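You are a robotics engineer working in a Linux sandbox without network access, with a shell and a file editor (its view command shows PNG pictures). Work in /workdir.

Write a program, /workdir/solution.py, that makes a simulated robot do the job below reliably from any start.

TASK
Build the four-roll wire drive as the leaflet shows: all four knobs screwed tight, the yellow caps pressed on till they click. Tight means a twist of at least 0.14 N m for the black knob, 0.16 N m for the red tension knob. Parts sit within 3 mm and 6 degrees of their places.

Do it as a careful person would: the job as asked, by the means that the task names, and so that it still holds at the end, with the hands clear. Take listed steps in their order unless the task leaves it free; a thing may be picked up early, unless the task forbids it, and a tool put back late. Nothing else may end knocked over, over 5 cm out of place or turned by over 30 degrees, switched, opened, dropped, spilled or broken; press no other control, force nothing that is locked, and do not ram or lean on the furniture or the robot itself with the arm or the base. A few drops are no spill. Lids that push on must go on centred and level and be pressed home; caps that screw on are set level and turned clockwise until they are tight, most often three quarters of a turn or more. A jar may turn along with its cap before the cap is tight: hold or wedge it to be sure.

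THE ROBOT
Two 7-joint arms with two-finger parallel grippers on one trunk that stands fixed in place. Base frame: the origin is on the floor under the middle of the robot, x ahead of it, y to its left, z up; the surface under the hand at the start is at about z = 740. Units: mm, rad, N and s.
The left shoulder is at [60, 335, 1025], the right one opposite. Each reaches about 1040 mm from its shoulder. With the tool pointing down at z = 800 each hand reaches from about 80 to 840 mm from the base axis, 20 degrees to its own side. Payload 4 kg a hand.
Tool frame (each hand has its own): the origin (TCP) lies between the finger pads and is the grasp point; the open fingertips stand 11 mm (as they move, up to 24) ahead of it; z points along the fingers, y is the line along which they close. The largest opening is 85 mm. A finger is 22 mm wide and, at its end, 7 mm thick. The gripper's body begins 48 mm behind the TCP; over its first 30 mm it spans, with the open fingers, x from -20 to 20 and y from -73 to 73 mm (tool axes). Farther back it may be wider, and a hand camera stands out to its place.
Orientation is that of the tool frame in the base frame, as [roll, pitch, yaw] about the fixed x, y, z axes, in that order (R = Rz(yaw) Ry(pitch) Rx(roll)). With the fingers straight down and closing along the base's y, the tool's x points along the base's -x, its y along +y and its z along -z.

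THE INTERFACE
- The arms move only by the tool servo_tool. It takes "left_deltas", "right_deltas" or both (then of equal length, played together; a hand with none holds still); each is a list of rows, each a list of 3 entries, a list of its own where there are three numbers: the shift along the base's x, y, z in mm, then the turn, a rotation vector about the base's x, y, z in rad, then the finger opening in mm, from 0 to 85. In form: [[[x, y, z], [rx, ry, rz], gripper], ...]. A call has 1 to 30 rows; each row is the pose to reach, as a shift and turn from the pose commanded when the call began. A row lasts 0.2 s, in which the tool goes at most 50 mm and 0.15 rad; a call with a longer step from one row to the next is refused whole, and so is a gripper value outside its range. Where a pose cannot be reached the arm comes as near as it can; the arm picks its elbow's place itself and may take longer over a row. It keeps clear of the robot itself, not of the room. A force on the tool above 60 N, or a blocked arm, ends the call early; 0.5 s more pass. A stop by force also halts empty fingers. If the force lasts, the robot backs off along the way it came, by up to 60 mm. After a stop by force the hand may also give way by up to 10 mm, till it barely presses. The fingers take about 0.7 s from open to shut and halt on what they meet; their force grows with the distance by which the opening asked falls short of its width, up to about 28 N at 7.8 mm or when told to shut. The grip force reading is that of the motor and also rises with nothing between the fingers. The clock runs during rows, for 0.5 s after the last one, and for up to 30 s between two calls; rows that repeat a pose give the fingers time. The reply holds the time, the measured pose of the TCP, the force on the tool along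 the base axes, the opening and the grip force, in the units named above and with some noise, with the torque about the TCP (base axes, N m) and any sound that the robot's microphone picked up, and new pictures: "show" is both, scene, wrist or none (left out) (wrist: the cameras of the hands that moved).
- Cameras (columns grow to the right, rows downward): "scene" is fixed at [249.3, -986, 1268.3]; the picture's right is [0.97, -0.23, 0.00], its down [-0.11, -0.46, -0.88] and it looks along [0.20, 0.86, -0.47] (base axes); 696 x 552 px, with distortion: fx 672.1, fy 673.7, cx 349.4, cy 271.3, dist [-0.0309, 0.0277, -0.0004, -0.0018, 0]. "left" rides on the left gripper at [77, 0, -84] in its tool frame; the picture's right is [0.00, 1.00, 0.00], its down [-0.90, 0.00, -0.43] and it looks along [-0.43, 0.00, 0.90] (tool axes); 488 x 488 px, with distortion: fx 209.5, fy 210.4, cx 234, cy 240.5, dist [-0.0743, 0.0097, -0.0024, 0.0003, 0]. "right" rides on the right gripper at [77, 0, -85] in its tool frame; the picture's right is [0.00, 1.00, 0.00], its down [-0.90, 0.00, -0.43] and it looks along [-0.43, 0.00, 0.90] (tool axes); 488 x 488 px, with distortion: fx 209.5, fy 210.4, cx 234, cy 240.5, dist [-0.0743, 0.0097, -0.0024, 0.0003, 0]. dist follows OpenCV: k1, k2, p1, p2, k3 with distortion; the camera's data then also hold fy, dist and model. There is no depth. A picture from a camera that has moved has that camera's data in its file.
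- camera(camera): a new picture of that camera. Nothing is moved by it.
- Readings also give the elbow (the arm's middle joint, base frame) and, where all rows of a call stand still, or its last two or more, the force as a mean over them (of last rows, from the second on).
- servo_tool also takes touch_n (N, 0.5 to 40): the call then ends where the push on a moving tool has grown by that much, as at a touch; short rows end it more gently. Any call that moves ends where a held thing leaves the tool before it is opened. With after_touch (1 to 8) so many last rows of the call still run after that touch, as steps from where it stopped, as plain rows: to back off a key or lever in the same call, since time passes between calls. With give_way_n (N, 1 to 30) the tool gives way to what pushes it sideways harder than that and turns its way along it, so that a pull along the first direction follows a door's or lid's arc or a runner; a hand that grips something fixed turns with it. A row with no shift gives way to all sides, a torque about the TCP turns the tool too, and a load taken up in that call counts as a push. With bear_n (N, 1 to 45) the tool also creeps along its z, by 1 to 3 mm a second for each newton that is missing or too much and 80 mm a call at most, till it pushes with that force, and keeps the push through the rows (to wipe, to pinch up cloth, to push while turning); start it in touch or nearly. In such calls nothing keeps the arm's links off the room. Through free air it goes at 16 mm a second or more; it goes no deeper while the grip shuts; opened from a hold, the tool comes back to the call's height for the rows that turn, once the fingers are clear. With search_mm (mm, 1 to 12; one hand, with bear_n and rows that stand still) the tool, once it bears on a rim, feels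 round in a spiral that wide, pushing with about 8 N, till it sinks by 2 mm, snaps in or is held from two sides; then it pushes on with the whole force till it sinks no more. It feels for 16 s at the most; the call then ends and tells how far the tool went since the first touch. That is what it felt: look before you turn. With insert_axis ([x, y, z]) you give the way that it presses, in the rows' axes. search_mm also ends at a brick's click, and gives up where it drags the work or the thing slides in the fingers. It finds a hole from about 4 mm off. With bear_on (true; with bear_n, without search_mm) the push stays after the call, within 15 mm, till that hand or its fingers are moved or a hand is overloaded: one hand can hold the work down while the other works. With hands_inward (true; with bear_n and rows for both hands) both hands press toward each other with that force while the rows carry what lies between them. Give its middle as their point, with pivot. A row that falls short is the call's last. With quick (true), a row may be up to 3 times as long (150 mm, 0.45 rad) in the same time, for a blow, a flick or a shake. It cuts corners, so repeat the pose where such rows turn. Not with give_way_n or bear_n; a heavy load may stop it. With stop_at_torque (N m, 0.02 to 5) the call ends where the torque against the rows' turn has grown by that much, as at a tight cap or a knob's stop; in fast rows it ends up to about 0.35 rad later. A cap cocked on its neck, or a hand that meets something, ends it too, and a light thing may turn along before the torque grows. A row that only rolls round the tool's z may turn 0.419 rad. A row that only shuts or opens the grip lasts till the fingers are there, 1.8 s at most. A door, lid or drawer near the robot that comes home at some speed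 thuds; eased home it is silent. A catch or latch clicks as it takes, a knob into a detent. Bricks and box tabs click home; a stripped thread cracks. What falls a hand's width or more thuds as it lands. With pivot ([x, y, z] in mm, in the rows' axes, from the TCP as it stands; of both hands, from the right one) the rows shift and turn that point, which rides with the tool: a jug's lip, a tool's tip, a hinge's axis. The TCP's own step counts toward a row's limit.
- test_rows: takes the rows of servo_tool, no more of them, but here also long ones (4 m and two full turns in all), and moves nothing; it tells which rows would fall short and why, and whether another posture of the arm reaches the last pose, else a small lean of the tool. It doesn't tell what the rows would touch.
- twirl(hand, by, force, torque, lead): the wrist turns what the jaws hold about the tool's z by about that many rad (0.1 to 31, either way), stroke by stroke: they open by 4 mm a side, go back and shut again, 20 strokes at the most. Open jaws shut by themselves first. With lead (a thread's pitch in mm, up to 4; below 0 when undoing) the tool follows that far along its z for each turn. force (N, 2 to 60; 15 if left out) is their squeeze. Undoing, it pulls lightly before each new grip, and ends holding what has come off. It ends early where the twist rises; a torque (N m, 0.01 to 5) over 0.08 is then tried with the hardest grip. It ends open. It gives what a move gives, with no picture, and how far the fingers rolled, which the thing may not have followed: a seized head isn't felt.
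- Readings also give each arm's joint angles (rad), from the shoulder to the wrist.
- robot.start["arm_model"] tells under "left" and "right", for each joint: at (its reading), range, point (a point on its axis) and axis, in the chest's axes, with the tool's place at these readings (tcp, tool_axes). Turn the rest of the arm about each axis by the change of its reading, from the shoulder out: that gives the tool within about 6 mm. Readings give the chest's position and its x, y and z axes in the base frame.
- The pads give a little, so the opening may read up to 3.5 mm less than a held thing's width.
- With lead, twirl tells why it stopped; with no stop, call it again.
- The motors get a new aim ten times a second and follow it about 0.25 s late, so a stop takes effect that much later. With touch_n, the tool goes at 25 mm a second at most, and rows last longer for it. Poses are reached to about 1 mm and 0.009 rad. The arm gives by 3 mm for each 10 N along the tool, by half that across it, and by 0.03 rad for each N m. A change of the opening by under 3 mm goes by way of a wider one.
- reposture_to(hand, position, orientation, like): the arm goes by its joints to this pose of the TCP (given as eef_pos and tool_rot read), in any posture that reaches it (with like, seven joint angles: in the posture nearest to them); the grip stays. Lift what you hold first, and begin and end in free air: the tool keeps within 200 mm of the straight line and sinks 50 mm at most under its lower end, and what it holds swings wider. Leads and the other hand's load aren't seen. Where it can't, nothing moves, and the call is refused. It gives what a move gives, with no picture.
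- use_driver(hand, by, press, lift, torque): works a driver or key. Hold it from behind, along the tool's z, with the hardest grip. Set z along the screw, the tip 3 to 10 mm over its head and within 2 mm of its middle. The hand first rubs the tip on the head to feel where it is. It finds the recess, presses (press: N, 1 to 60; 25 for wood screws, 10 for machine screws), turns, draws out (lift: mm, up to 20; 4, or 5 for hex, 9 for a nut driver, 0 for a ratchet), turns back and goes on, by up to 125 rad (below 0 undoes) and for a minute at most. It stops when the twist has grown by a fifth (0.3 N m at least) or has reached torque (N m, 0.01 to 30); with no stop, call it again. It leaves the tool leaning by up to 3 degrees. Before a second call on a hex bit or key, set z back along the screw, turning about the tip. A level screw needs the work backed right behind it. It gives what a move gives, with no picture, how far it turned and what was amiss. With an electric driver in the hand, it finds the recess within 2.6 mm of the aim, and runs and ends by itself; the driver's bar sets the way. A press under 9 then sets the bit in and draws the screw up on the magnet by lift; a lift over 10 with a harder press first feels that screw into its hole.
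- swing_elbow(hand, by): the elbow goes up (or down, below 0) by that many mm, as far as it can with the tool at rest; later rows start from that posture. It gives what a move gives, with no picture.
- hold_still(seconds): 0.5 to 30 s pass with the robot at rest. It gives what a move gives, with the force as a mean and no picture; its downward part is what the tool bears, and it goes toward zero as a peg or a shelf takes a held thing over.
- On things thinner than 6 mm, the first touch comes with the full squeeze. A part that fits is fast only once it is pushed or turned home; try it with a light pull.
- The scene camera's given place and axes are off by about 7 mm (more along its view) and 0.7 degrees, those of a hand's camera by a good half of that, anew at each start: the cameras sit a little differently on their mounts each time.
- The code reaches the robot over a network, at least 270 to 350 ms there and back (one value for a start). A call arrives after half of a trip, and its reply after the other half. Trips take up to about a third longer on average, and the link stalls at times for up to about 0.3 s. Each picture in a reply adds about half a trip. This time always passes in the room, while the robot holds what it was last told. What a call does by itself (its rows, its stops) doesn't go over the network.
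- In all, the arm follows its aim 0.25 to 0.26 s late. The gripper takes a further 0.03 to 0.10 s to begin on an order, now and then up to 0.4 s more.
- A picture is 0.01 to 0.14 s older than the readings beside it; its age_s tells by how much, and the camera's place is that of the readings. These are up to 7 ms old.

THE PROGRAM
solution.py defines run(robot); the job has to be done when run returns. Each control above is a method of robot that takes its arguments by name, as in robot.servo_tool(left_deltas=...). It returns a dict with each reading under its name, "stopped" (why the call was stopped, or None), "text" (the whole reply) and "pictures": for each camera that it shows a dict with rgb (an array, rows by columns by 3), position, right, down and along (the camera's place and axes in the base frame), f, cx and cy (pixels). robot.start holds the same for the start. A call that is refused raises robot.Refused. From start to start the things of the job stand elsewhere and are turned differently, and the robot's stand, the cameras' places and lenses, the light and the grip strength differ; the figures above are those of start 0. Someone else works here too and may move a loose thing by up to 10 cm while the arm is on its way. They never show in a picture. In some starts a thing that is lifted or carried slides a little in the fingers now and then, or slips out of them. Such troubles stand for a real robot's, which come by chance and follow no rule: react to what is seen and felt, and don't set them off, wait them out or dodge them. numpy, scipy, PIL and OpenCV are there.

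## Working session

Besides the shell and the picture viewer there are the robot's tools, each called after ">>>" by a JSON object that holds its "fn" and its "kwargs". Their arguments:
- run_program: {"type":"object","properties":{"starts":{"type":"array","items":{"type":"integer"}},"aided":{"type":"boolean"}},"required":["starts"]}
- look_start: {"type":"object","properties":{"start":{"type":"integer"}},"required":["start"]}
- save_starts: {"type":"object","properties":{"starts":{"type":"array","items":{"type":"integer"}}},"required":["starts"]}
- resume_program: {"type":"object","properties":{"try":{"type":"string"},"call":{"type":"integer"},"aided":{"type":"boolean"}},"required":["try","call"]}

Start 0 reads:
clock: 0.0
left_eef_pos: [428.7, 166.5, 1064.9]
left_tool_rot: [3.141, 0.0, -3.141]
left_ft_force: [-0.2, 0.6, -0.8]
left_wrist_torque: [-0.02, 0.02, -0.01]
left_finger_gap: 85.2
left_finger_force: 0.1
left_joint angles: [-0.047, 0.283, -0.618, 1.52, 0.166, 1.391, 2.56]
left_elbow: [174.7, 347.6, 1430.7]
right_eef_pos: [434.3, -151.4, 1106.0]
right_tool_rot: [3.141, 0.0, -3.142]
right_ft_force: [-0.1, 0.3, -0.5]
right_wrist_torque: [-0.03, -0.02, 0.0]
right_finger_gap: 85.1
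right_finger_force: 0.0
right_joint angles: [0.038, 0.29, -0.564, 1.372, 0.154, 1.525, 2.552]
right_elbow: [179.6, -331.4, 1431.9]
chest position: [-0.0, 0.2, 1024.9]
chest axes: [[1.0, 0.0004, 0.0], [-0.0004, 1.0, 0.0], [0.0, 0.0, 1.0]]
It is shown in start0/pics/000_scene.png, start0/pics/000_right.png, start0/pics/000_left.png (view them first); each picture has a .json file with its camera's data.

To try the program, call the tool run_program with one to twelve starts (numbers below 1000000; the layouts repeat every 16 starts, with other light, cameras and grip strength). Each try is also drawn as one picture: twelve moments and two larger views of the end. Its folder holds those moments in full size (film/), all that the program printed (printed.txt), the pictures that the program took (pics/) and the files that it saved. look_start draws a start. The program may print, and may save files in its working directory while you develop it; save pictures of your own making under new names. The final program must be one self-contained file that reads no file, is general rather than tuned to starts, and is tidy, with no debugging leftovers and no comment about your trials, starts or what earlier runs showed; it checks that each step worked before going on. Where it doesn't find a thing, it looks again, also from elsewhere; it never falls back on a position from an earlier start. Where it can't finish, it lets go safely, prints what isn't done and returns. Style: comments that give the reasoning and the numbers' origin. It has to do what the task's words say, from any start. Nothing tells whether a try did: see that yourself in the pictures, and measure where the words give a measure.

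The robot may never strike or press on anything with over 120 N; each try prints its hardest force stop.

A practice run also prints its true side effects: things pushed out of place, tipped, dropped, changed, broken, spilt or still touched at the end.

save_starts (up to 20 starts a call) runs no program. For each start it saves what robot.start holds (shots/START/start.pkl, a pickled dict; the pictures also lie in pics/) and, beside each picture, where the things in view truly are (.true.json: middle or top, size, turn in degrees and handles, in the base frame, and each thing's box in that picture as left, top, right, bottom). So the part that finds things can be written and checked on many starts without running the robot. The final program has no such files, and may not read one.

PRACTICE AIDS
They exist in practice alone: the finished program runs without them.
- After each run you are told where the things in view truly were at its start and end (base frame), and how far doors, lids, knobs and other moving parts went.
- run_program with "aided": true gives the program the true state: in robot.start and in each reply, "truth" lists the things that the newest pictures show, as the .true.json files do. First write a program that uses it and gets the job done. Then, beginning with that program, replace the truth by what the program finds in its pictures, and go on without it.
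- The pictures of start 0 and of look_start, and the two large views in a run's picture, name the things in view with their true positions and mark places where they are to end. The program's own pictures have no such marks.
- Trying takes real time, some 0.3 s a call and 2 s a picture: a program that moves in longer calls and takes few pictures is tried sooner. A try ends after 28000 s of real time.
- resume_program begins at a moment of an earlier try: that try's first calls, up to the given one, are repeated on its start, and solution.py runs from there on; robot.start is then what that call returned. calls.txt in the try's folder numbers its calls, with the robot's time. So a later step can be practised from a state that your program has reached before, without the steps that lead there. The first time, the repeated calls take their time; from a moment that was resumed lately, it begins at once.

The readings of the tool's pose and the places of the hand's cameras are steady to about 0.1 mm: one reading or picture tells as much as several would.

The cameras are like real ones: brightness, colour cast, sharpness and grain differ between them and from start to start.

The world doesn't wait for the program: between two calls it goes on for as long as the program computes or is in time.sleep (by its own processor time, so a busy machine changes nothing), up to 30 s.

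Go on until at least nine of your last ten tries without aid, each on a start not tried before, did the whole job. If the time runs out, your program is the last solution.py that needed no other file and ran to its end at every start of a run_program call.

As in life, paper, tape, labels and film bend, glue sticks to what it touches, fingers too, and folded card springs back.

```bash
cd /workdir; ls -laR . | head -50; cat start0/pics/*.json; nproc; free -g; python3 -c "import cv2, scipy, numpy; print(cv2.__version__, scipy.__version__, numpy.__version__)"; python3 --version
```

```text
.:
total 16
drwxr-xr-x  4 agent agent 4096 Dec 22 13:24 .
drwxr-xr-x 22 root  root  4096 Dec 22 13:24 ..
drwxr-xr-x  2 agent agent 4096 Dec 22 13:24 pics
drwxr-xr-x  3 agent agent 4096 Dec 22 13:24 start0

./pics:
total 8
drwxr-xr-x 2 agent agent 4096 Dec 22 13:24 .
drwxr-xr-x 4 agent agent 4096 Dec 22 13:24 ..

./start0:
total 12
drwxr-xr-x 3 agent agent 4096 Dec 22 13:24 .
drwxr-xr-x 4 agent agent 4096 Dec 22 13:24 ..
drwxr-xr-x 2 agent agent 4096 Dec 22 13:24 pics

./start0/pics:
total 1148
drwxr-xr-x 2 agent agent   4096 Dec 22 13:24 .
drwxr-xr-x 3 agent agent   4096 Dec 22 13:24 ..
-rw-r--r-- 1 agent agent    270 Jan  1  1970 000_left.json
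-rw-r--r-- 1 agent agent 311764 Jan  1  1970 000_left.png
-rw-r--r-- 1 agent agent    272 Jan  1  1970 000_right.json
-rw-r--r-- 1 agent agent 331129 Jan  1  1970 000_right.png
-rw-r--r-- 1 agent agent    277 Jan  1  1970 000_scene.json
-rw-r--r-- 1 agent agent 503913 Jan  1  1970 000_scene.png
{"position": [352.2, 166.2, 1149.9], "right": [-0.0003, 1.0, 0.0022], "down": [0.903, -0.0007, 0.4295], "along": [0.4295, 0.002, -0.903], "f": 209.5, "cx": 234.0, "cy": 240.5, "fy": 210.4, "dist": [-0.0743, 0.0097, -0.0024, 0.0003, 0], "model": "radial", "age_s": 0.033}{"position": [357.6, -151.7, 1190.4], "right": [-0.0005, 1.0, 0.0017], "down": [0.903, -0.0003, 0.4296], "along": [0.4296, 0.0018, -0.903], "f": 209.5, "cx": 234.0, "cy": 240.5, "fy": 210.4, "dist": [-0.0743, 0.0097, -0.0024, 0.0003, 0], "model": "radial", "age_s": 0.019}{"position": [249.3, -986.0, 1268.3], "right": [0.9732, -0.2298, 0.0], "down": [-0.1085, -0.4597, -0.8814], "along": [0.2026, 0.8578, -0.4723], "f": 672.1, "cx": 349.4, "cy": 271.3, "fy": 673.7, "dist": [-0.0309, 0.0277, -0.0004, -0.0018, 0], "model": "radial", "age_s": 0.072}2
               total        used        free      shared  buff/cache   available
Mem:               3           0           3           0           0           3
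Swap:              0           0           0
4.12.0 1.16.1 2.3.5
Python 3.13.15
```

View /workdir/start0/pics/000_scene.png

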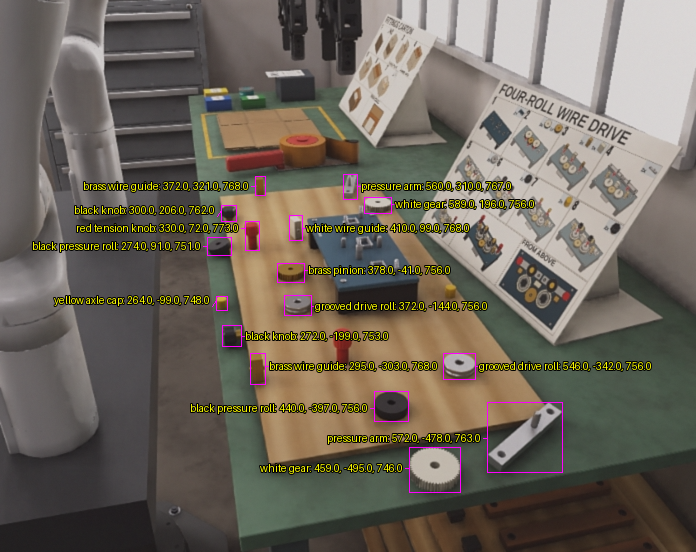

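View /workdir/start0/pics/000_right.png

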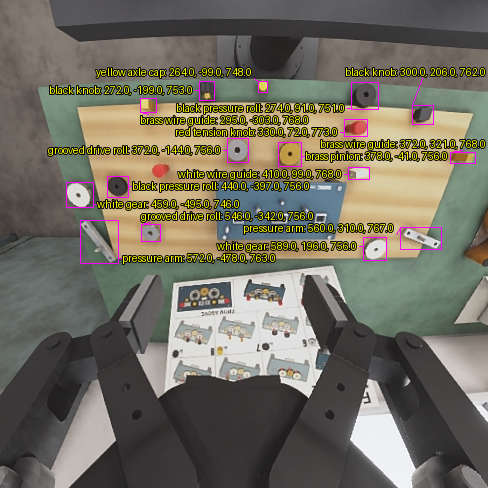

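View /workdir/start0/pics/000_left.png

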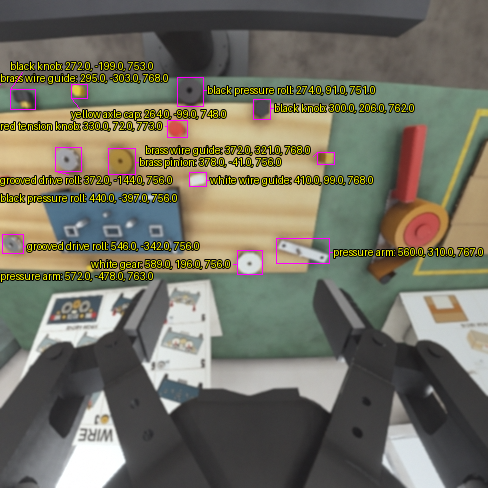

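>>> {"fn": "save_starts", "kwargs": {"starts": [0,1,2,3,4,5,6,7,8,9,10,11,12,13,14,15]}}

```text
shots/0: start.pkl, pics/000_scene.true.json, pics/000_right.true.json, pics/000_left.true.json
shots/1: start.pkl, pics/000_scene.true.json, pics/000_right.true.json, pics/000_left.true.json
shots/2: start.pkl, pics/000_scene.true.json, pics/000_right.true.json, pics/000_left.true.json
shots/3: start.pkl, pics/000_scene.true.json, pics/000_right.true.json, pics/000_left.true.json
shots/4: start.pkl, pics/000_scene.true.json, pics/000_right.true.json, pics/000_left.true.json
shots/5: start.pkl, pics/000_scene.true.json, pics/000_right.true.json, pics/000_left.true.json
shots/6: start.pkl, pics/000_scene.true.json, pics/000_right.true.json, pics/000_left.true.json
shots/7: start.pkl, pics/000_scene.true.json, pics/000_right.true.json, pics/000_left.true.json
shots/8: start.pkl, pics/000_scene.true.json, pics/000_right.true.json, pics/000_left.true.json
shots/9: start.pkl, pics/000_scene.true.json, pics/000_right.true.json, pics/000_left.true.json
shots/10: start.pkl, pics/000_scene.true.json, pics/000_right.true.json, pics/000_left.true.json
shots/11: start.pkl, pics/000_scene.true.json, pics/000_right.true.json, pics/000_left.true.json
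shots/12: start.pkl, pics/000_scene.true.json, pics/000_right.true.json, pics/000_left.true.json
shots/13: start.pkl, pics/000_scene.true.json, pics/000_right.true.json, pics/000_left.true.json
shots/14: start.pkl, pics/000_scene.true.json, pics/000_right.true.json, pics/000_left.true.json
shots/15: start.pkl, pics/000_scene.true.json, pics/000_right.true.json, pics/000_left.true.json
```

```bash
cd /workdir; ls -R shots/0; cat shots/0/pics/000_scene.true.json; echo; python3 -c "
import pickle
d=pickle.load(open('shots/0/start.pkl','rb'))
for k,v in d.items():
    if k=='pictures':
        for c,p in v.items(): print(c,{a:(b if a!='rgb' else b.shape) for a,b in p.items()})
    else: print(k,v)
"
```

```text
shots/0:
pics
start.pkl

shots/0/pics:
000_left.json
000_left.png
000_left.true.json
000_right.json
000_right.png
000_right.true.json
000_scene.json
000_scene.png
000_scene.true.json
{"time_s": 0.0, "things": [{"name": "brass pinion", "centre": [378.0, -41.0, 756.0], "size": [41.0, 41.0, 12.0], "yaw": 178.0, "tilt": 0, "foot_top_z": [750.0, 762.0], "box": [277, 263, 304, 282]}, {"name": "white wire guide", "centre": [410.0, 99.0, 768.0], "size": [24.0, 13.0, 36.0], "yaw": 102.0, "tilt": 0, "foot_top_z": [750.0, 786.0], "box": [289, 215, 302, 240]}, {"name": "white gear", "centre": [589.0, 196.0, 756.0], "size": [51.0, 51.0, 12.0], "yaw": 36.0, "tilt": 0, "foot_top_z": [750.0, 762.0], "box": [364, 197, 391, 213]}, {"name": "grooved drive roll", "centre": [372.0, -144.0, 756.0], "size": [40.0, 40.0, 12.0], "yaw": 147.0, "tilt": 0, "foot_top_z": [750.0, 762.0], "box": [284, 295, 311, 315]}, {"name": "pressure arm", "centre": [560.0, 310.0, 767.0], "size": [112.0, 19.0, 34.0], "yaw": 71.0, "tilt": 0, "foot_top_z": [750.0, 784.0], "box": [343, 174, 357, 199]}, {"name": "black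 pressure roll", "centre": [274.0, 91.0, 751.0], "size": [40.0, 40.0, 12.0], "yaw": -28.0, "tilt": 17, "foot_top_z": [738.0, 765.0], "box": [207, 237, 231, 255]}, {"name": "brass wire guide", "centre": [372.0, 321.0, 768.0], "size": [15.0, 13.0, 36.0], "yaw": -176.0, "tilt": 0, "foot_top_z": [750.0, 786.0], "box": [255, 176, 265, 195]}, {"name": "white gear", "centre": [459.0, -495.0, 746.0], "size": [51.0, 51.0, 12.0], "yaw": 171.0, "tilt": 0, "foot_top_z": [740.0, 752.0], "box": [409, 447, 460, 492]}, {"name": "grooved drive roll", "centre": [546.0, -342.0, 756.0], "size": [40.0, 40.0, 12.0], "yaw": 87.0, "tilt": 0, "foot_top_z": [750.0, 762.0], "box": [443, 353, 475, 379]}, {"name": "pressure arm", "centre": [572.0, -478.0, 763.0], "size": [112.0, 19.0, 34.0], "yaw": -151.0, "tilt": 9, "foot_top_z": [740.0, 785.0], "box": [487, 402, 562, 472]}, {"name": "black pressure roll", "centre": [440.0, -397.0, 756.0], "size": [40.0, 40.0, 12.0], "yaw": -8.0, "tilt": 0, "foot_top_z": [750.0, 762.0], "box": [374, 391, 408, 421]}, {"name": "brass wire guide", "centre": [295.0, -303.0, 768.0], "size": [15.0, 13.0, 36.0], "yaw": 177.0, "tilt": 0, "foot_top_z": [750.0, 786.0], "box": [250, 353, 265, 384]}, {"name": "black knob", "centre": [300.0, 206.0, 762.0], "size": [27.0, 27.0, 24.0], "yaw": -150.0, "tilt": 0, "foot_top_z": [750.0, 774.0], "box": [221, 205, 236, 221]}, {"name": "yellow axle cap", "centre": [264.0, -99.0, 748.0], "size": [16.0, 16.0, 16.0], "yaw": -125.0, "tilt": 0, "foot_top_z": [740.0, 756.0], "box": [216, 296, 227, 310]}, {"name": "red tension knob", "centre": [330.0, 72.0, 773.0], "size": [23.0, 23.0, 46.0], "yaw": 109.0, "tilt": 0, "foot_top_z": [750.0, 796.0], "box": [245, 221, 259, 250]}, {"name": "black knob", "centre": [272.0, -199.0, 753.0], "size": [27.0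, 27.0, 24.0], "yaw": 90.0, "tilt": 90, "foot_top_z": [736.0, 770.0], "box": [222, 325, 241, 346]}]}
stopped None
text clock: 0.0
left_eef_pos: [428.7, 166.5, 1064.9]
left_tool_rot: [3.141, 0.0, -3.141]
left_ft_force: [-0.2, 0.6, -0.8]
left_wrist_torque: [-0.02, 0.02, -0.01]
left_finger_gap: 85.2
left_finger_force: 0.1
left_joint angles: [-0.047, 0.283, -0.618, 1.52, 0.166, 1.391, 2.56]
left_elbow: [174.7, 347.6, 1430.7]
right_eef_pos: [434.3, -151.4, 1106.0]
right_tool_rot: [3.141, 0.0, -3.142]
right_ft_force: [-0.1, 0.3, -0.5]
right_wrist_torque: [-0.03, -0.02, 0.0]
right_finger_gap: 85.1
right_finger_force: 0.0
right_joint angles: [0.038, 0.29, -0.564, 1.372, 0.154, 1.525, 2.552]
right_elbow: [179.6, -331.4, 1431.9]
chest position: [-0.0, 0.2, 1024.9]
chest axes: [[1.0, 0.0004, 0.0], [-0.0004, 1.0, 0.0], [0.0, 0.0, 1.0]]
clock 0.0
left_eef_pos [428.7, 166.5, 1064.9]
left_tool_rot [3.141, 0.0, -3.141]
left_ft_force [-0.2, 0.6, -0.8]
left_wrist_torque [-0.02, 0.02, -0.01]
left_finger_gap 85.2
left_finger_force 0.1
left_joint angles [-0.047, 0.283, -0.618, 1.52, 0.166, 1.391, 2.56]
left_elbow [174.7, 347.6, 1430.7]
right_eef_pos [434.3, -151.4, 1106.0]
right_tool_rot [3.141, 0.0, -3.142]
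right_ft_force [-0.1, 0.3, -0.5]
right_wrist_torque [-0.03, -0.02, 0.0]
right_finger_gap 85.1
right_finger_force 0.0
right_joint angles [0.038, 0.29, -0.564, 1.372, 0.154, 1.525, 2.552]
right_elbow [179.6, -331.4, 1431.9]
chest position [-0.0, 0.2, 1024.9]
chest axes [[1.0, 0.0004, 0.0], [-0.0004, 1.0, 0.0], [0.0, 0.0, 1.0]]
scene {'position': array([ 249.3, -986. , 1268.3]), 'right': array([ 0.9732, -0.2298,  0.    ]), 'down': array([-0.1085, -0.4597, -0.8814]), 'along': array([ 0.2026,  0.8578, -0.4723]), 'f': 672.1, 'cx': 349.4, 'cy': 271.3, 'fy': 673.7, 'dist': array([-0.0309,  0.0277, -0.0004, -0.0018,  0.    ]), 'model': 'radial', 'age_s': 0.072, 'rgb': (552, 696, 3)}
right {'position': array([ 357.6, -151.7, 1190.4]), 'right': array([-5.0e-04,  1.0e+00,  1.7e-03]), 'down': array([ 9.030e-01, -3.000e-04,  4.296e-01]), 'along': array([ 0.4296,  0.0018, -0.903 ]), 'f': 209.5, 'cx': 234.0, 'cy': 240.5, 'fy': 210.4, 'dist': array([-0.0743,  0.0097, -0.0024,  0.0003,  0.    ]), 'model': 'radial', 'age_s': 0.019, 'rgb': (488, 488, 3)}
left {'position': array([ 352.2,  166.2, 1149.9]), 'right': array([-3.0e-04,  1.0e+00,  2.2e-03]), 'down': array([ 9.030e-01, -7.000e-04,  4.295e-01]), 'along': array([ 0.4295,  0.002 , -0.903 ]), 'f': 209.5, 'cx': 234.0, 'cy': 240.5, 'fy': 210.4, 'dist': array([-0.0743,  0.0097, -0.0024,  0.0003,  0.    ]), 'model': 'radial', 'age_s': 0.033, 'rgb': (488, 488, 3)}
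arm_model {'left': {'at': [-0.0466, 0.28344, -0.61715, 1.52018, 0.16511, 1.39085, 2.55987], 'range': [[-3.05433, 3.05433], [-2.19911, 2.19911], [-3.05433, 3.05433], [0.03491, 2.53073], [-3.05433, 3.05433], [-2.04204, 2.04204], [-3.05433, 3.05433]], 'point': [[60.0, 330.0, -128.4], [59.8, 335.4, 0.0], [118.2, 344.5, 202.0], [173.7, 341.9, 405.0], [341.8, 223.9, 368.7], [428.8, 166.5, 349.7], [428.6, 166.4, 182.3]], 'axis': [[0.0, 0.0, -1.0], [-0.0466, 0.9989, 0.0], [0.2793, 0.013, 0.9601], [0.5171, 0.8405, -0.1618], [0.8222, -0.5403, -0.1791], [0.5492, 0.8357, -0.0001], [-0.0001, 0.0, -1.0]], 'slides': [False, False, False, False, False, False, False], 'tcp': [428.6, 166.3, 40.2], 'tool_axes': [[-1.0, -0.0004, 0.0001], [-0.0004, 1.0, 0.0], [-0.0001, 0.0, -1.0]]}, 'right': {'at': [0.0384, 0.2892, -0.56409, 1.37113, 0.15324, 1.52455, 2.5515], 'range': [[-3.05433, 3.05433], [-2.19911, 2.19911], [-3.05433, 3.05433], [0.03491, 2.53073], [-3.05433, 3.05433], [-2.04204, 2.04204], [-3.05433, 3.05433]], 'point': [[60.0, -330.0, -128.4], [60.2, -335.4, 0.0], [120.4, -339.4, 201.6], [176.9, -331.9, 404.3], [346.4, -210.7, 395.6], [434.2, -151.6, 390.7], [434.1, -151.5, 223.2]], 'axis': [[0.0, 0.0, 1.0], [-0.0383, 0.9993, 0.0], [-0.285, -0.0109, -0.9585], [-0.5444, 0.8249, 0.1525], [-0.8298, -0.5562, 0.0462], [-0.5568, 0.8307, 0.0], [0.0, 0.0, 1.0]], 'slides': [False, False, False, False, False, False, False], 'tcp': [434.1, -151.5, 81.2], 'tool_axes': [[-1.0, -0.0004, 0.0], [-0.0004, 1.0, 0.0], [0.0, 0.0, -1.0]]}}
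```

```bash
cd /workdir; cat > show_truth.py <<'E'
import json,sys,glob
for s in sys.argv[1:]:
    seen={}
    for c in ('scene','right','left'):
        d=json.load(open(f'shots/{s}/pics/000_{c}.true.json'))
        for k in d:
            if k not in('things','time_s'): print(k,d[k])
        for t in d['things']:
            seen[(t['name'],tuple(t['centre']))]=t
    print('start',s)
    for k in sorted(seen):
        t=seen[k]; print('  ',{a:b for a,b in t.items() if a!='box'})
E
python3 show_truth.py 0 1 2
python3 -c "
from PIL import Image
ims=[Image.open(f'shots/{s}/pics/000_scene.png') for s in range(16)]
for k in range(0,16,4):
    W=Image.new('RGB',(696*2,552*2))
    for i in range(4): W.paste(ims[k+i],(696*(i%2),552*(i//2)))
    W.save(f'pics/sc{k}.png')
print([i.size for i in ims])
"
```

```text
start 0
   {'name': 'black knob', 'centre': [272.0, -199.0, 753.0], 'size': [27.0, 27.0, 24.0], 'yaw': 90.0, 'tilt': 90, 'foot_top_z': [736.0, 770.0]}
   {'name': 'black knob', 'centre': [300.0, 206.0, 762.0], 'size': [27.0, 27.0, 24.0], 'yaw': -150.0, 'tilt': 0, 'foot_top_z': [750.0, 774.0]}
   {'name': 'black pressure roll', 'centre': [274.0, 91.0, 751.0], 'size': [40.0, 40.0, 12.0], 'yaw': -28.0, 'tilt': 17, 'foot_top_z': [738.0, 765.0]}
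   {'name': 'black pressure roll', 'centre': [440.0, -397.0, 756.0], 'size': [40.0, 40.0, 12.0], 'yaw': -8.0, 'tilt': 0, 'foot_top_z': [750.0, 762.0]}
   {'name': 'brass pinion', 'centre': [378.0, -41.0, 756.0], 'size': [41.0, 41.0, 12.0], 'yaw': 178.0, 'tilt': 0, 'foot_top_z': [750.0, 762.0]}
   {'name': 'brass wire guide', 'centre': [295.0, -303.0, 768.0], 'size': [15.0, 13.0, 36.0], 'yaw': 177.0, 'tilt': 0, 'foot_top_z': [750.0, 786.0]}
   {'name': 'brass wire guide', 'centre': [372.0, 321.0, 768.0], 'size': [15.0, 13.0, 36.0], 'yaw': -176.0, 'tilt': 0, 'foot_top_z': [750.0, 786.0]}
   {'name': 'grooved drive roll', 'centre': [372.0, -144.0, 756.0], 'size': [40.0, 40.0, 12.0], 'yaw': 147.0, 'tilt': 0, 'foot_top_z': [750.0, 762.0]}
   {'name': 'grooved drive roll', 'centre': [546.0, -342.0, 756.0], 'size': [40.0, 40.0, 12.0], 'yaw': 87.0, 'tilt': 0, 'foot_top_z': [750.0, 762.0]}
   {'name': 'pressure arm', 'centre': [560.0, 310.0, 767.0], 'size': [112.0, 19.0, 34.0], 'yaw': 71.0, 'tilt': 0, 'foot_top_z': [750.0, 784.0]}
   {'name': 'pressure arm', 'centre': [572.0, -478.0, 763.0], 'size': [112.0, 19.0, 34.0], 'yaw': -151.0, 'tilt': 9, 'foot_top_z': [740.0, 785.0]}
   {'name': 'red tension knob', 'centre': [330.0, 72.0, 773.0], 'size': [23.0, 23.0, 46.0], 'yaw': 109.0, 'tilt': 0, 'foot_top_z': [750.0, 796.0]}
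   {'name': 'white gear', 'centre': [459.0, -495.0, 746.0], 'size': [51.0, 51.0, 12.0], 'yaw': 171.0, 'tilt': 0, 'foot_top_z': [740.0, 752.0]}
   {'name': 'white gear', 'centre': [589.0, 196.0, 756.0], 'size': [51.0, 51.0, 12.0], 'yaw': 36.0, 'tilt': 0, 'foot_top_z': [750.0, 762.0]}
   {'name': 'white wire guide', 'centre': [410.0, 99.0, 768.0], 'size': [24.0, 13.0, 36.0], 'yaw': 102.0, 'tilt': 0, 'foot_top_z': [750.0, 786.0]}
   {'name': 'yellow axle cap', 'centre': [264.0, -99.0, 748.0], 'size': [16.0, 16.0, 16.0], 'yaw': -125.0, 'tilt': 0, 'foot_top_z': [740.0, 756.0]}
start 1
   {'name': 'black knob', 'centre': [365.0, 190.0, 762.0], 'size': [27.0, 27.0, 24.0], 'yaw': -163.0, 'tilt': 0, 'foot_top_z': [750.0, 774.0]}
   {'name': 'black knob', 'centre': [408.0, -191.0, 762.0], 'size': [27.0, 27.0, 24.0], 'yaw': -85.0, 'tilt': 0, 'foot_top_z': [750.0, 774.0]}
   {'name': 'black pressure roll', 'centre': [370.0, 122.0, 756.0], 'size': [40.0, 40.0, 12.0], 'yaw': -114.0, 'tilt': 0, 'foot_top_z': [750.0, 762.0]}
   {'name': 'black pressure roll', 'centre': [506.0, -549.0, 746.0], 'size': [40.0, 40.0, 12.0], 'yaw': 47.0, 'tilt': 0, 'foot_top_z': [740.0, 752.0]}
   {'name': 'brass pinion', 'centre': [353.0, -153.0, 756.0], 'size': [41.0, 41.0, 12.0], 'yaw': -117.0, 'tilt': 0, 'foot_top_z': [750.0, 762.0]}
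   {'name': 'brass wire guide', 'centre': [414.0, 66.0, 768.0], 'size': [15.0, 13.0, 36.0], 'yaw': 152.0, 'tilt': 0, 'foot_top_z': [750.0, 786.0]}
   {'name': 'brass wire guide', 'centre': [554.0, -455.0, 768.0], 'size': [15.0, 13.0, 36.0], 'yaw': 162.0, 'tilt': 0, 'foot_top_z': [750.0, 786.0]}
   {'name': 'grooved drive roll', 'centre': [414.0, -288.0, 756.0], 'size': [40.0, 40.0, 12.0], 'yaw': -20.0, 'tilt': 0, 'foot_top_z': [750.0, 762.0]}
   {'name': 'grooved drive roll', 'centre': [424.0, 243.0, 756.0], 'size': [40.0, 40.0, 12.0], 'yaw': -139.0, 'tilt': 0, 'foot_top_z': [750.0, 762.0]}
   {'name': 'pressure arm', 'centre': [445.0, -507.0, 766.0], 'size': [112.0, 19.0, 34.0], 'yaw': 87.0, 'tilt': 9, 'foot_top_z': [740.0, 792.0]}
   {'name': 'pressure arm', 'centre': [514.0, 79.0, 767.0], 'size': [112.0, 19.0, 34.0], 'yaw': 170.0, 'tilt': 0, 'foot_top_z': [750.0, 784.0]}
   {'name': 'red tension knob', 'centre': [515.0, 129.0, 773.0], 'size': [23.0, 23.0, 46.0], 'yaw': -20.0, 'tilt': 0, 'foot_top_z': [750.0, 796.0]}
   {'name': 'white gear', 'centre': [641.0, -279.0, 756.0], 'size': [51.0, 51.0, 12.0], 'yaw': 110.0, 'tilt': 0, 'foot_top_z': [750.0, 762.0]}
   {'name': 'white gear', 'centre': [655.0, 327.0, 746.0], 'size': [51.0, 51.0, 12.0], 'yaw': -94.0, 'tilt': 0, 'foot_top_z': [740.0, 752.0]}
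   {'name': 'white wire guide', 'centre': [385.0, -379.0, 768.0], 'size': [24.0, 13.0, 36.0], 'yaw': 45.0, 'tilt': 0, 'foot_top_z': [750.0, 786.0]}
   {'name': 'yellow axle cap', 'centre': [667.0, -154.0, 758.0], 'size': [16.0, 16.0, 16.0], 'yaw': 65.0, 'tilt': 0, 'foot_top_z': [750.0, 766.0]}
start 2
   {'name': 'black knob', 'centre': [574.0, -267.0, 762.0], 'size': [27.0, 27.0, 24.0], 'yaw': 26.0, 'tilt': 0, 'foot_top_z': [750.0, 774.0]}
   {'name': 'black knob', 'centre': [666.0, 255.0, 762.0], 'size': [27.0, 27.0, 24.0], 'yaw': -80.0, 'tilt': 0, 'foot_top_z': [750.0, 774.0]}
   {'name': 'black pressure roll', 'centre': [446.0, 79.0, 756.0], 'size': [40.0, 40.0, 12.0], 'yaw': 173.0, 'tilt': 0, 'foot_top_z': [750.0, 762.0]}
   {'name': 'black pressure roll', 'centre': [491.0, -344.0, 756.0], 'size': [40.0, 40.0, 12.0], 'yaw': -41.0, 'tilt': 0, 'foot_top_z': [750.0, 762.0]}
   {'name': 'brass pinion', 'centre': [423.0, -232.0, 756.0], 'size': [41.0, 41.0, 12.0], 'yaw': 41.0, 'tilt': 0, 'foot_top_z': [750.0, 762.0]}
   {'name': 'brass wire guide', 'centre': [492.0, 101.0, 768.0], 'size': [15.0, 13.0, 36.0], 'yaw': 164.0, 'tilt': 0, 'foot_top_z': [750.0, 786.0]}
   {'name': 'brass wire guide', 'centre': [597.0, -375.0, 758.0], 'size': [15.0, 13.0, 36.0], 'yaw': 132.0, 'tilt': 0, 'foot_top_z': [740.0, 776.0]}
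   {'name': 'grooved drive roll', 'centre': [381.0, 95.0, 753.0], 'size': [40.0, 40.0, 12.0], 'yaw': -102.0, 'tilt': 23, 'foot_top_z': [738.0, 768.0]}
   {'name': 'grooved drive roll', 'centre': [568.0, -195.0, 756.0], 'size': [40.0, 40.0, 12.0], 'yaw': 91.0, 'tilt': 0, 'foot_top_z': [750.0, 762.0]}
   {'name': 'pressure arm', 'centre': [588.0, 243.0, 767.0], 'size': [112.0, 19.0, 34.0], 'yaw': 88.0, 'tilt': 0, 'foot_top_z': [750.0, 784.0]}
   {'name': 'pressure arm', 'centre': [704.0, -346.0, 767.0], 'size': [112.0, 19.0, 34.0], 'yaw': -178.0, 'tilt': 0, 'foot_top_z': [750.0, 784.0]}
   {'name': 'red tension knob', 'centre': [361.0, 244.0, 763.0], 'size': [23.0, 23.0, 46.0], 'yaw': -130.0, 'tilt': 0, 'foot_top_z': [740.0, 786.0]}
   {'name': 'white gear', 'centre': [444.0, 158.0, 756.0], 'size': [51.0, 51.0, 12.0], 'yaw': 88.0, 'tilt': 0, 'foot_top_z': [750.0, 762.0]}
   {'name': 'white gear', 'centre': [655.0, -238.0, 756.0], 'size': [51.0, 51.0, 12.0], 'yaw': 33.0, 'tilt': 0, 'foot_top_z': [750.0, 762.0]}
   {'name': 'white wire guide', 'centre': [672.0, 175.0, 768.0], 'size': [24.0, 13.0, 36.0], 'yaw': -73.0, 'tilt': 0, 'foot_top_z': [750.0, 786.0]}
   {'name': 'yellow axle cap', 'centre': [601.0, 362.0, 758.0], 'size': [16.0, 16.0, 16.0], 'yaw': -88.0, 'tilt': 0, 'foot_top_z': [750.0, 766.0]}
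[(696, 552), (696, 552), (696, 552), (696, 552), (696, 552), (696, 552), (696, 552), (696, 552), (696, 552), (696, 552), (696, 552), (696, 552), (696, 552), (696, 552), (696, 552), (696, 552)]
```

View /workdir/pics/sc0.png

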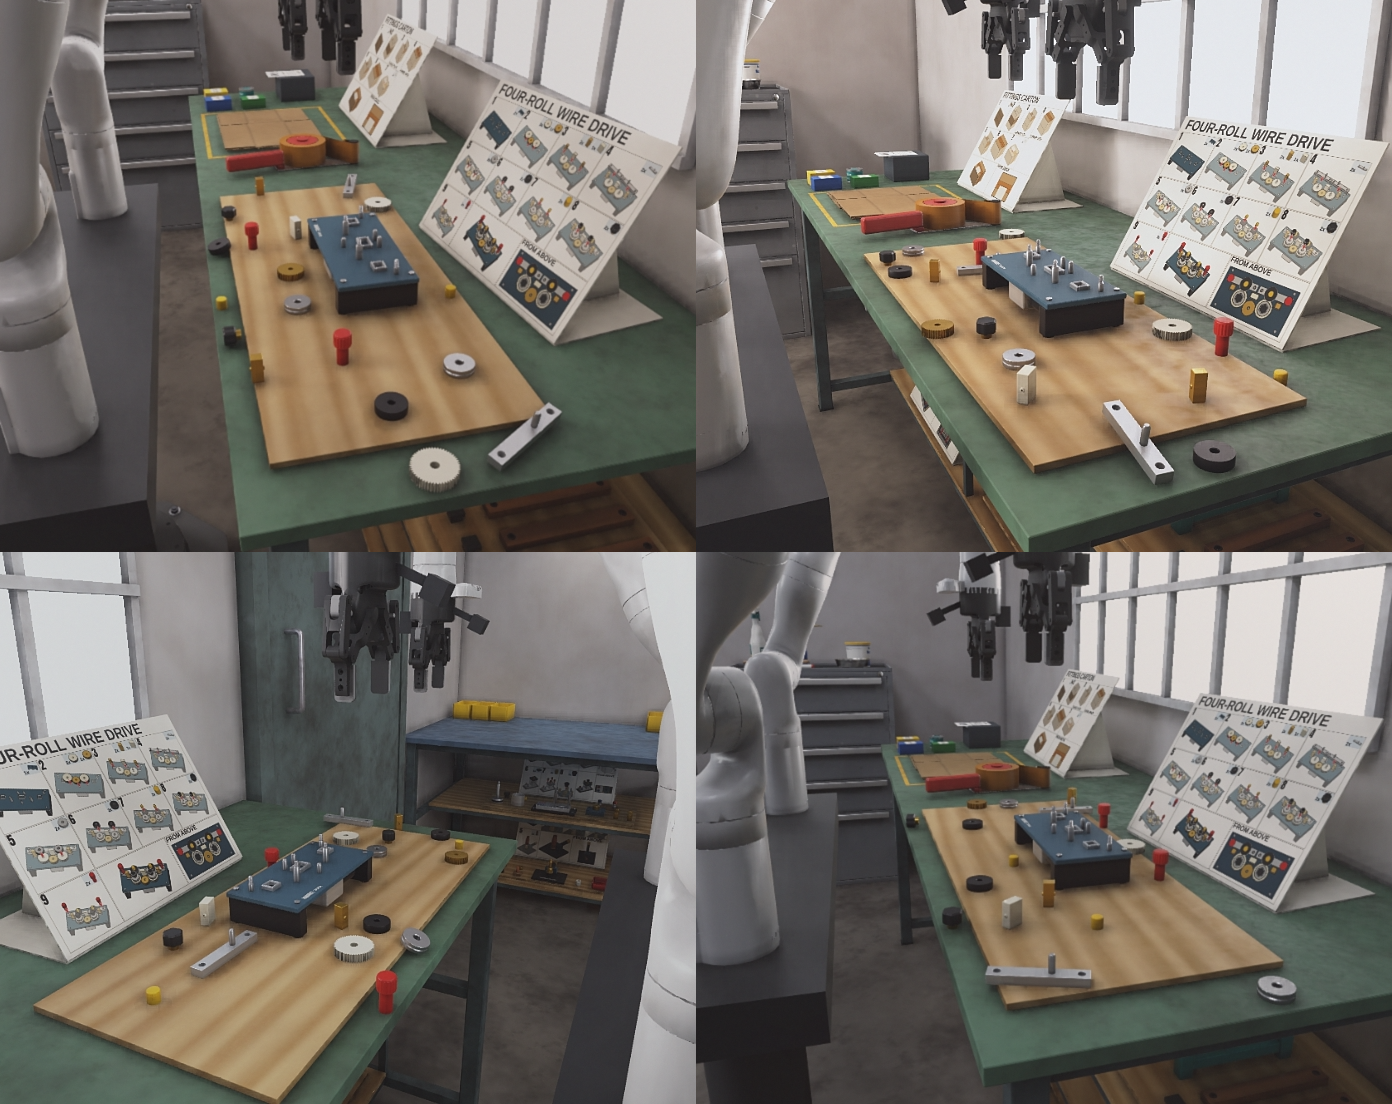

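```bash
cd /workdir; python3 - <<'E'
import json,pickle
import numpy as np
for s in range(16):
    seen={}
    for c in ('scene','right','left'):
        d=json.load(open(f'shots/{s}/pics/000_{c}.true.json'))
        for t in d['things']:
            seen[(t['name'],tuple(t['centre']))]=t
    st=pickle.load(open(f'shots/{s}/start.pkl','rb'))
    P=np.array([k[1] for k in seen])
    print('start',s,len(seen),'cam',st['pictures']['scene']['position'],'L',st['left_eef_pos'],'R',st['right_eef_pos'],'chest',st['chest position'],'range',P.min(0),P.max(0), 'f',st['pictures']['left']['f'])
    for k in sorted(seen):
        t=seen[k]
        if t['tilt']>1 or set(t)-{'name','centre','size','yaw','tilt','foot_top_z','box'}: print('    ',{a:b for a,b in t.items() if a not in('box','size')})
E
```

```text
start 0 16 cam [ 249.3 -986.  1268.3] L [428.7, 166.5, 1064.9] R [434.3, -151.4, 1106.0] chest [-0.0, 0.2, 1024.9] range [ 264. -495.  746.] [589. 321. 773.] f 209.5
     {'name': 'black knob', 'centre': [272.0, -199.0, 753.0], 'yaw': 90.0, 'tilt': 90, 'foot_top_z': [736.0, 770.0]}
     {'name': 'black pressure roll', 'centre': [274.0, 91.0, 751.0], 'yaw': -28.0, 'tilt': 17, 'foot_top_z': [738.0, 765.0]}
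     {'name': 'pressure arm', 'centre': [572.0, -478.0, 763.0], 'yaw': -151.0, 'tilt': 9, 'foot_top_z': [740.0, 785.0]}
start 1 16 cam [  104.6 -1026.6  1115.3] L [538.7, 68.1, 1079.0] R [462.2, -350.3, 1072.5] chest [0.0, 0.1, 1024.9] range [ 353. -549.  746.] [667. 327. 773.] f 209.5
     {'name': 'pressure arm', 'centre': [445.0, -507.0, 766.0], 'yaw': 87.0, 'tilt': 9, 'foot_top_z': [740.0, 792.0]}
start 2 16 cam [ 128.6  812.  1160.8] L [422.5, 181.6, 1097.7] R [490.1, -235.0, 1067.7] chest [0.1, -0.2, 1024.9] range [ 361. -375.  753.] [704. 362. 768.] f 209.5
     {'name': 'grooved drive roll', 'centre': [381.0, 95.0, 753.0], 'yaw': -102.0, 'tilt': 23, 'foot_top_z': [738.0, 768.0]}
start 3 16 cam [  205.6 -1127.6  1110. ] L [448.1, 103.2, 1038.4] R [445.9, -310.6, 1083.5] chest [-0.1, 0.1, 1024.8] range [ 312. -597.  746.] [666. 220. 773.] f 209.5
     {'name': 'black knob', 'centre': [312.0, 134.0, 753.0], 'yaw': 78.0, 'tilt': 90, 'foot_top_z': [736.0, 770.0]}
start 4 16 cam [ 215.   951.5 1165.4] L [490.2, 234.4, 1053.8] R [432.0, -156.7, 1052.3] chest [0.0, -0.2, 1024.9] range [ 372. -361.  752.] [771. 467. 768.] f 209.5
     {'name': 'black knob', 'centre': [747.0, -165.0, 753.0], 'yaw': -86.0, 'tilt': 90, 'foot_top_z': [736.0, 770.0]}
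     {'name': 'black knob', 'centre': [771.0, 299.0, 752.0], 'yaw': -132.0, 'tilt': 180, 'foot_top_z': [740.0, 764.0]}
     {'name': 'black pressure roll', 'centre': [379.0, 312.0, 752.0], 'yaw': -129.0, 'tilt': 21, 'foot_top_z': [737.0, 768.0]}
     {'name': 'black pressure roll', 'centre': [667.0, -361.0, 752.0], 'yaw': -37.0, 'tilt': 21, 'foot_top_z': [737.0, 768.0]}
     {'name': 'brass pinion', 'centre': [386.0, -193.0, 755.0], 'yaw': -152.0, 'tilt': 28, 'foot_top_z': [737.0, 773.0]}
start 5 16 cam [ 220.2 -898.1 1159.6] L [529.8, 283.1, 1019.5] R [507.9, -192.9, 1040.6] chest [0.0, -0.2, 1024.9] range [ 246. -433.  746.] [593. 406. 773.] f 209.5
     {'name': 'black knob', 'centre': [593.0, -27.0, 753.0], 'yaw': -92.0, 'tilt': 90, 'foot_top_z': [736.0, 770.0]}
     {'name': 'black pressure roll', 'centre': [391.0, 396.0, 751.0], 'yaw': -94.0, 'tilt': 17, 'foot_top_z': [739.0, 763.0]}
     {'name': 'pressure arm', 'centre': [525.0, 406.0, 764.0], 'yaw': 106.0, 'tilt': 7, 'foot_top_z': [740.0, 788.0]}
     {'name': 'white gear', 'centre': [576.0, 261.0, 754.0], 'yaw': 132.0, 'tilt': 21, 'foot_top_z': [736.0, 772.0]}
start 6 16 cam [  15.  -950.5 1144.9] L [436.5, 144.5, 1060.0] R [485.9, -243.7, 1038.7] chest [-0.0, 0.1, 1024.9] range [ 216. -456.  746.] [587. 352. 773.] f 209.5
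     {'name': 'pressure arm', 'centre': [579.0, 352.0, 766.0], 'yaw': -160.0, 'tilt': 9, 'foot_top_z': [740.0, 791.0]}
start 7 16 cam [ 194.7  914.  1090.3] L [422.9, 180.0, 1063.4] R [425.4, -174.6, 1065.8] chest [0.0, 0.0, 1024.7] range [ 223. -313.  751.] [552. 417. 773.] f 209.5
     {'name': 'black pressure roll', 'centre': [223.0, 281.0, 751.0], 'yaw': -104.0, 'tilt': 17, 'foot_top_z': [738.0, 764.0]}
     {'name': 'black pressure roll', 'centre': [229.0, -107.0, 752.0], 'yaw': -166.0, 'tilt': 21, 'foot_top_z': [738.0, 767.0]}
     {'name': 'grooved drive roll', 'centre': [227.0, 43.0, 752.0], 'yaw': -68.0, 'tilt': 19, 'foot_top_z': [738.0, 766.0]}
start 8 16 cam [ -49.2 -990.5 1294.9] L [451.4, 87.4, 1031.6] R [445.3, -311.6, 1105.3] chest [0.1, -0.0, 1024.9] range [ 230. -518.  746.] [590. 205. 773.] f 209.5
     {'name': 'grooved drive roll', 'centre': [230.0, -245.0, 753.0], 'yaw': 118.0, 'tilt': 21, 'foot_top_z': [737.0, 768.0]}
start 9 16 cam [  95.8  786.4 1310. ] L [468.3, 275.2, 1103.9] R [437.2, -142.5, 1054.9] chest [-0.1, 0.2, 1024.6] range [ 328. -423.  748.] [655. 376. 773.] f 209.5
start 10 16 cam [  43.6 -899.5 1187.4] L [483.5, 247.9, 1066.6] R [430.8, -160.3, 1061.0] chest [0.2, -0.0, 1024.8] range [ 218. -397.  746.] [566. 456. 773.] f 209.5
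     {'name': 'pressure arm', 'centre': [413.0, 456.0, 759.0], 'yaw': -171.0, 'tilt': 32, 'foot_top_z': [740.0, 779.0]}
start 11 16 cam [  88.6 -946.8 1299.7] L [446.2, 110.4, 1057.8] R [451.9, -301.9, 1030.5] chest [0.0, 0.1, 1024.8] range [ 268. -541.  746.] [658. 347. 773.] f 209.5
     {'name': 'black knob', 'centre': [658.0, -483.0, 754.0], 'yaw': -92.0, 'tilt': 90, 'foot_top_z': [735.0, 772.0]}
     {'name': 'grooved drive roll', 'centre': [628.0, 186.0, 753.0], 'yaw': 29.0, 'tilt': 23, 'foot_top_z': [737.0, 769.0]}
     {'name': 'white gear', 'centre': [286.0, 194.0, 755.0], 'yaw': 177.0, 'tilt': 22, 'foot_top_z': [739.0, 770.0]}
start 12 16 cam [ 195.7 -848.5 1215.3] L [531.0, 276.3, 1035.3] R [512.2, -181.1, 1029.0] chest [-0.1, 0.0, 1024.8] range [ 371. -424.  756.] [685. 315. 773.] f 209.5
start 13 16 cam [ 221.8  811.2 1122.1] L [440.2, 132.4, 1122.7] R [421.1, -184.9, 1116.1] chest [0.0, 0.0, 1024.8] range [ 373. -362.  748.] [747. 378. 773.] f 209.5
     {'name': 'black knob', 'centre': [747.0, 49.0, 753.0], 'yaw': 89.0, 'tilt': 90, 'foot_top_z': [734.0, 772.0]}
     {'name': 'black pressure roll', 'centre': [383.0, -325.0, 753.0], 'yaw': 147.0, 'tilt': 24, 'foot_top_z': [737.0, 770.0]}
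     {'name': 'grooved drive roll', 'centre': [373.0, 6.0, 751.0], 'yaw': -57.0, 'tilt': 16, 'foot_top_z': [738.0, 765.0]}
     {'name': 'pressure arm', 'centre': [729.0, 291.0, 766.0], 'yaw': 0.0, 'tilt': 9, 'foot_top_z': [740.0, 791.0]}
     {'name': 'yellow axle cap', 'centre': [601.0, 378.0, 748.0], 'yaw': -165.0, 'tilt': 88, 'foot_top_z': [737.0, 759.0]}
start 14 16 cam [  38.5  886.  1254.6] L [467.0, 277.9, 1063.2] R [453.8, -73.7, 1068.1] chest [-0.1, -0.0, 1024.8] range [ 215. -370.  746.] [535. 429. 773.] f 209.5
     {'name': 'black knob', 'centre': [216.0, -149.0, 753.0], 'yaw': -85.0, 'tilt': 90, 'foot_top_z': [736.0, 770.0]}
start 15 16 cam [ 111.1 -932.8 1217. ] L [526.1, 136.0, 1019.6] R [460.2, -289.3, 1074.6] chest [-0.0, 0.1, 1024.8] range [ 325. -494.  746.] [759. 271. 768.] f 209.5
     {'name': 'red tension knob', 'centre': [697.0, 50.0, 751.0], 'yaw': 94.0, 'tilt': 91, 'foot_top_z': [735.0, 768.0]}
```

View /workdir/pics/sc4.png

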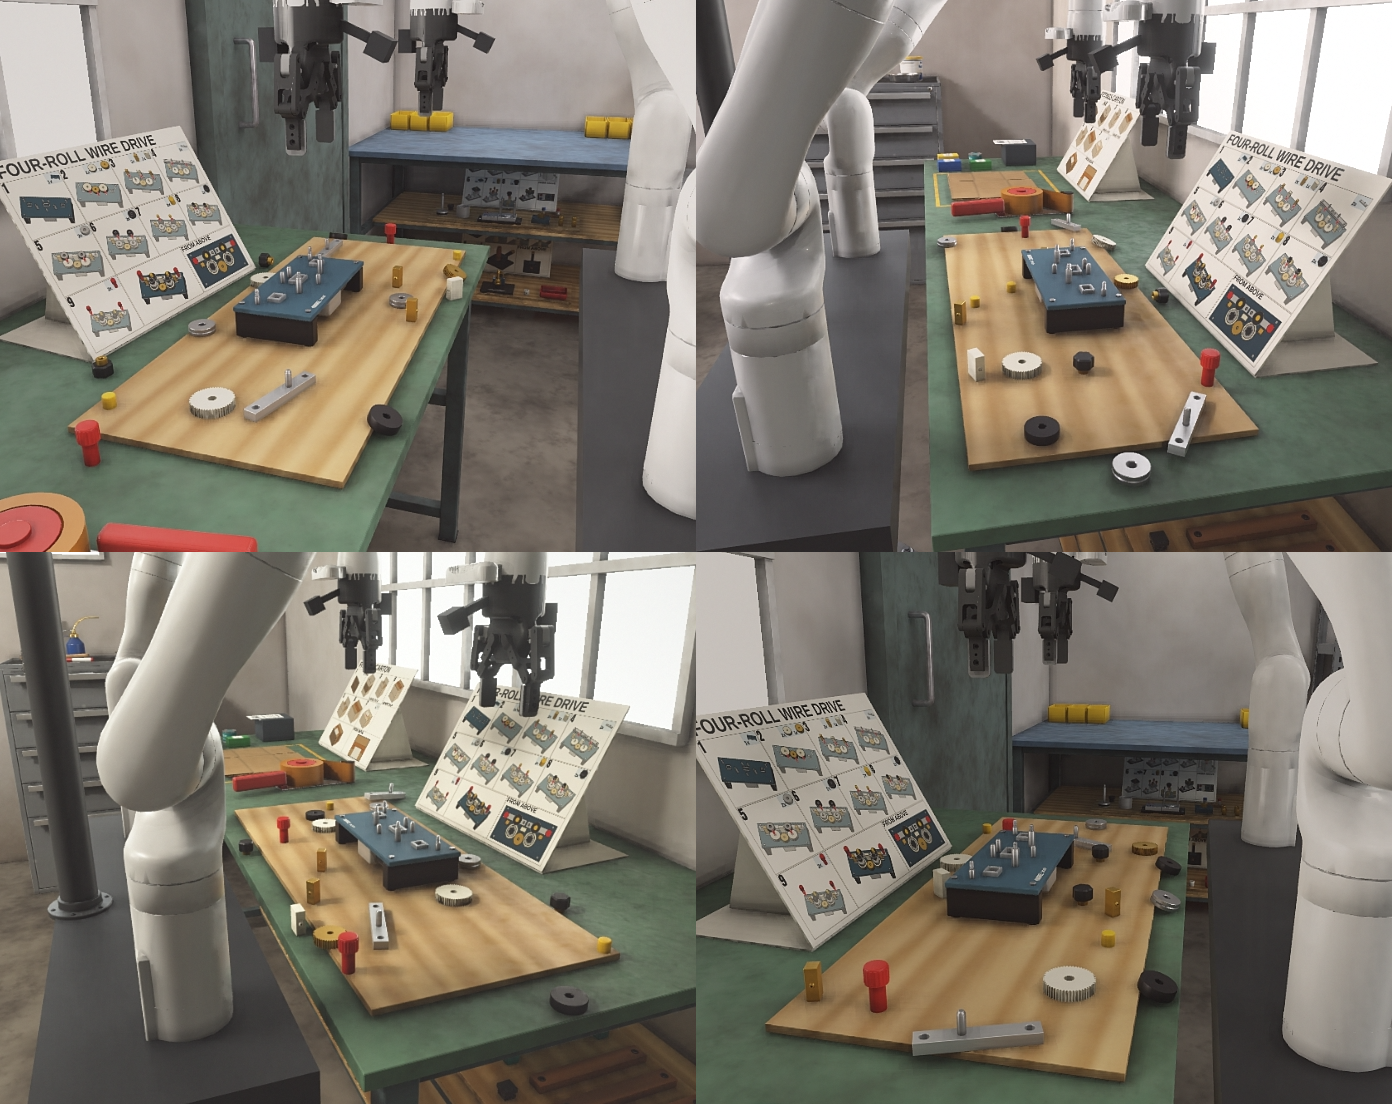

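```bash
cd /workdir; mkdir -p dev; cat > dev/lib0.py <<'E'
import numpy as np, cv2, pickle, time
from scipy.spatial.transform import Rotation as Rot
def unit(v):
    v=np.asarray(v,float); return v/np.linalg.norm(v)
def down(yaw=0.0):
    return Rot.from_euler('z',yaw).as_matrix()@np.diag([-1.,1,-1])
def frame(z,x):
    z=unit(z); x=np.asarray(x,float); x=unit(x-z*(x@z)); return np.column_stack([x,np.cross(z,x),z])
class Bot:
    def __init__(s,robot):
        s.r=robot; s.last=robot.start; s.grip={'left':85,'right':85}; s.log=[]
    def pose(s,h):
        return np.array(s.last[h+'_eef_pos'],float),Rot.from_euler('xyz',s.last[h+'_tool_rot']).as_matrix()
    def rows(s,h,rows,**k):
        s.last=s.r.servo_tool(**{h+'_deltas':rows},**k)
        if s.last['stopped']: print('stopped',s.last['stopped'])
        return s.last
    def move(s,h,p=None,R=None,g=None,v=40,w=0.13,hold=0,**k):
        p0,R0=s.pose(h)
        if g is not None: s.grip[h]=g
        d=np.zeros(3) if p is None else np.asarray(p,float)-p0
        rv=np.zeros(3) if R is None else Rot.from_matrix(R@R0.T).as_rotvec()
        n=int(max(1,np.ceil(np.linalg.norm(d)/v),np.ceil(np.linalg.norm(rv)/w)))
        rows=[[(d*i/n).tolist(),(rv*i/n).tolist(),s.grip[h]] for i in range(1,n+1)]
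        rows+=[rows[-1]]*hold
        return s.rows(h,rows,**k)
    def shot(s,c,tag=''):
        r=s.r.camera(camera=c)
        p=dict(r['pictures'][c]); p['tag']=tag; p['cam']=c
        p['reply']={k:v for k,v in r.items() if k!='pictures'}
        p['last']={k:v for k,v in s.last.items() if k!='pictures'}
        s.log.append(p); return p
    def save(s):
        pickle.dump(s.log,open('shots.pkl','wb'))
def K(p): return np.array([[p['f'],0,p['cx']],[0,p.get('fy',p['f']),p['cy']],[0,0,1.]])
def axes(p): return np.column_stack([p['right'],p['down'],p['along']])
def rays(p,uv):
    n=cv2.undistortPoints(np.asarray(uv,float).reshape(-1,1,2),K(p),np.asarray(p['dist'],float)).reshape(-1,2)
    return np.c_[n,np.ones(len(n))]@axes(p).T
def onplane(p,uv,z):
    d=rays(p,uv); return p['position']+d*((z-p['position'][2])/d[:,2])[:,None]
def proj(p,X):
    X=np.asarray(X,float).reshape(-1,3); c=(X-p['position'])@axes(p)
    return cv2.projectPoints(c,np.zeros(3),np.zeros(3),K(p),np.asarray(p['dist'],float))[0].reshape(-1,2)
def tri(obs):
    A=np.zeros((3,3)); b=np.zeros(3)
    for p,uv in obs:
        d=unit(rays(p,uv)[0]); M=np.eye(3)-np.outer(d,d); A+=M; b+=M@p['position']
    return np.linalg.solve(A,b)
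E
python3 - <<'E'
import sys; sys.path.insert(0,'/workdir/dev')
from lib0 import *
d=pickle.load(open('/workdir/shots/0/start.pkl','rb'))['pictures']
print(onplane(d['scene'],[[555,343],[420,230]],741))
print(onplane(d['right'],[[173,281],[340,267]],741))
print(tri([(d['scene'],[501,80]),(d['right'],[386,412])]))
print(tri([(d['scene'],[336,288]),(d['right'],[217,188])]),tri([(d['scene'],[307,217]),(d['right'],[344,179])]),tri([(d['scene'],[420,279]),(d['right'],[219,247])]))
E
```

```text
[[ 705.49351628 -299.0921553   741.        ]
 [ 642.1498814   100.59343175  741.        ]]
[[ 689.58729057 -312.0220934   741.        ]
 [ 647.49049999  123.42601341  741.        ]]
[ 789.81508758  126.85038846 1008.34675007]
[ 427.77856367 -181.44651258  802.30846556] [417.76901794  46.15601647 812.78919538] [ 549.93867934 -181.55973507  802.55361237]
```

```bash
cd /workdir; cat > dev/ex1.py <<'E'
def run(robot):
    b=Bot(robot)
    print(robot.start.get('truth'))
    h='right'
    b.move('left',[380,420,1100])
    print(b.last['text'])
    # overhead views of the plate
    for i,(x,y,z) in enumerate([(540,-70,960),(560,-70,880),(560,-150,865),(560,10,865)]):
        b.move(h,[x,y,z],down(0),hold=1); b.shot(h,f'plate{i}')
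    print(b.last['text'])
    b.move(h,[480,-100,980],down(0))
    b.move(h,R=down(-1.5));print(b.last['right_joint angles'])
    b.move(h,R=down(-3.04));print(b.last['right_joint angles'])
    o=np.array([690,-312,741.]); u=unit([647-690,435,0]); n=unit(np.cross([0,0,1],u)); 
    up=-n*np.cos(np.radians(60))+np.array([0,0,1])*np.sin(np.radians(60))
    nn=np.cross(up,u); print(nn)
    R=frame(-nn,up)
    b.move(h,[560,-100,980],R)
    for hh in (180,70,):
        for a in (60,165,270,375)[::(1 if hh==180 else -1)]:
            b.move(h,o+u*a+up*hh+nn*45,R,hold=1); b.shot(h,f'leaf{hh}_{a}')
    R2=frame(-nn-0.5*up,up)
    for a in (60,165,340):
        b.move(h,o+u*a+up*25+nn*50,R2,hold=1); b.shot(h,f'leaf0_{a}')
    b.move(h,[500,-100,1000],R2)
    b.save()
E
cat dev/lib0.py dev/ex1.py > solution.py
```

```text
(no output)
```

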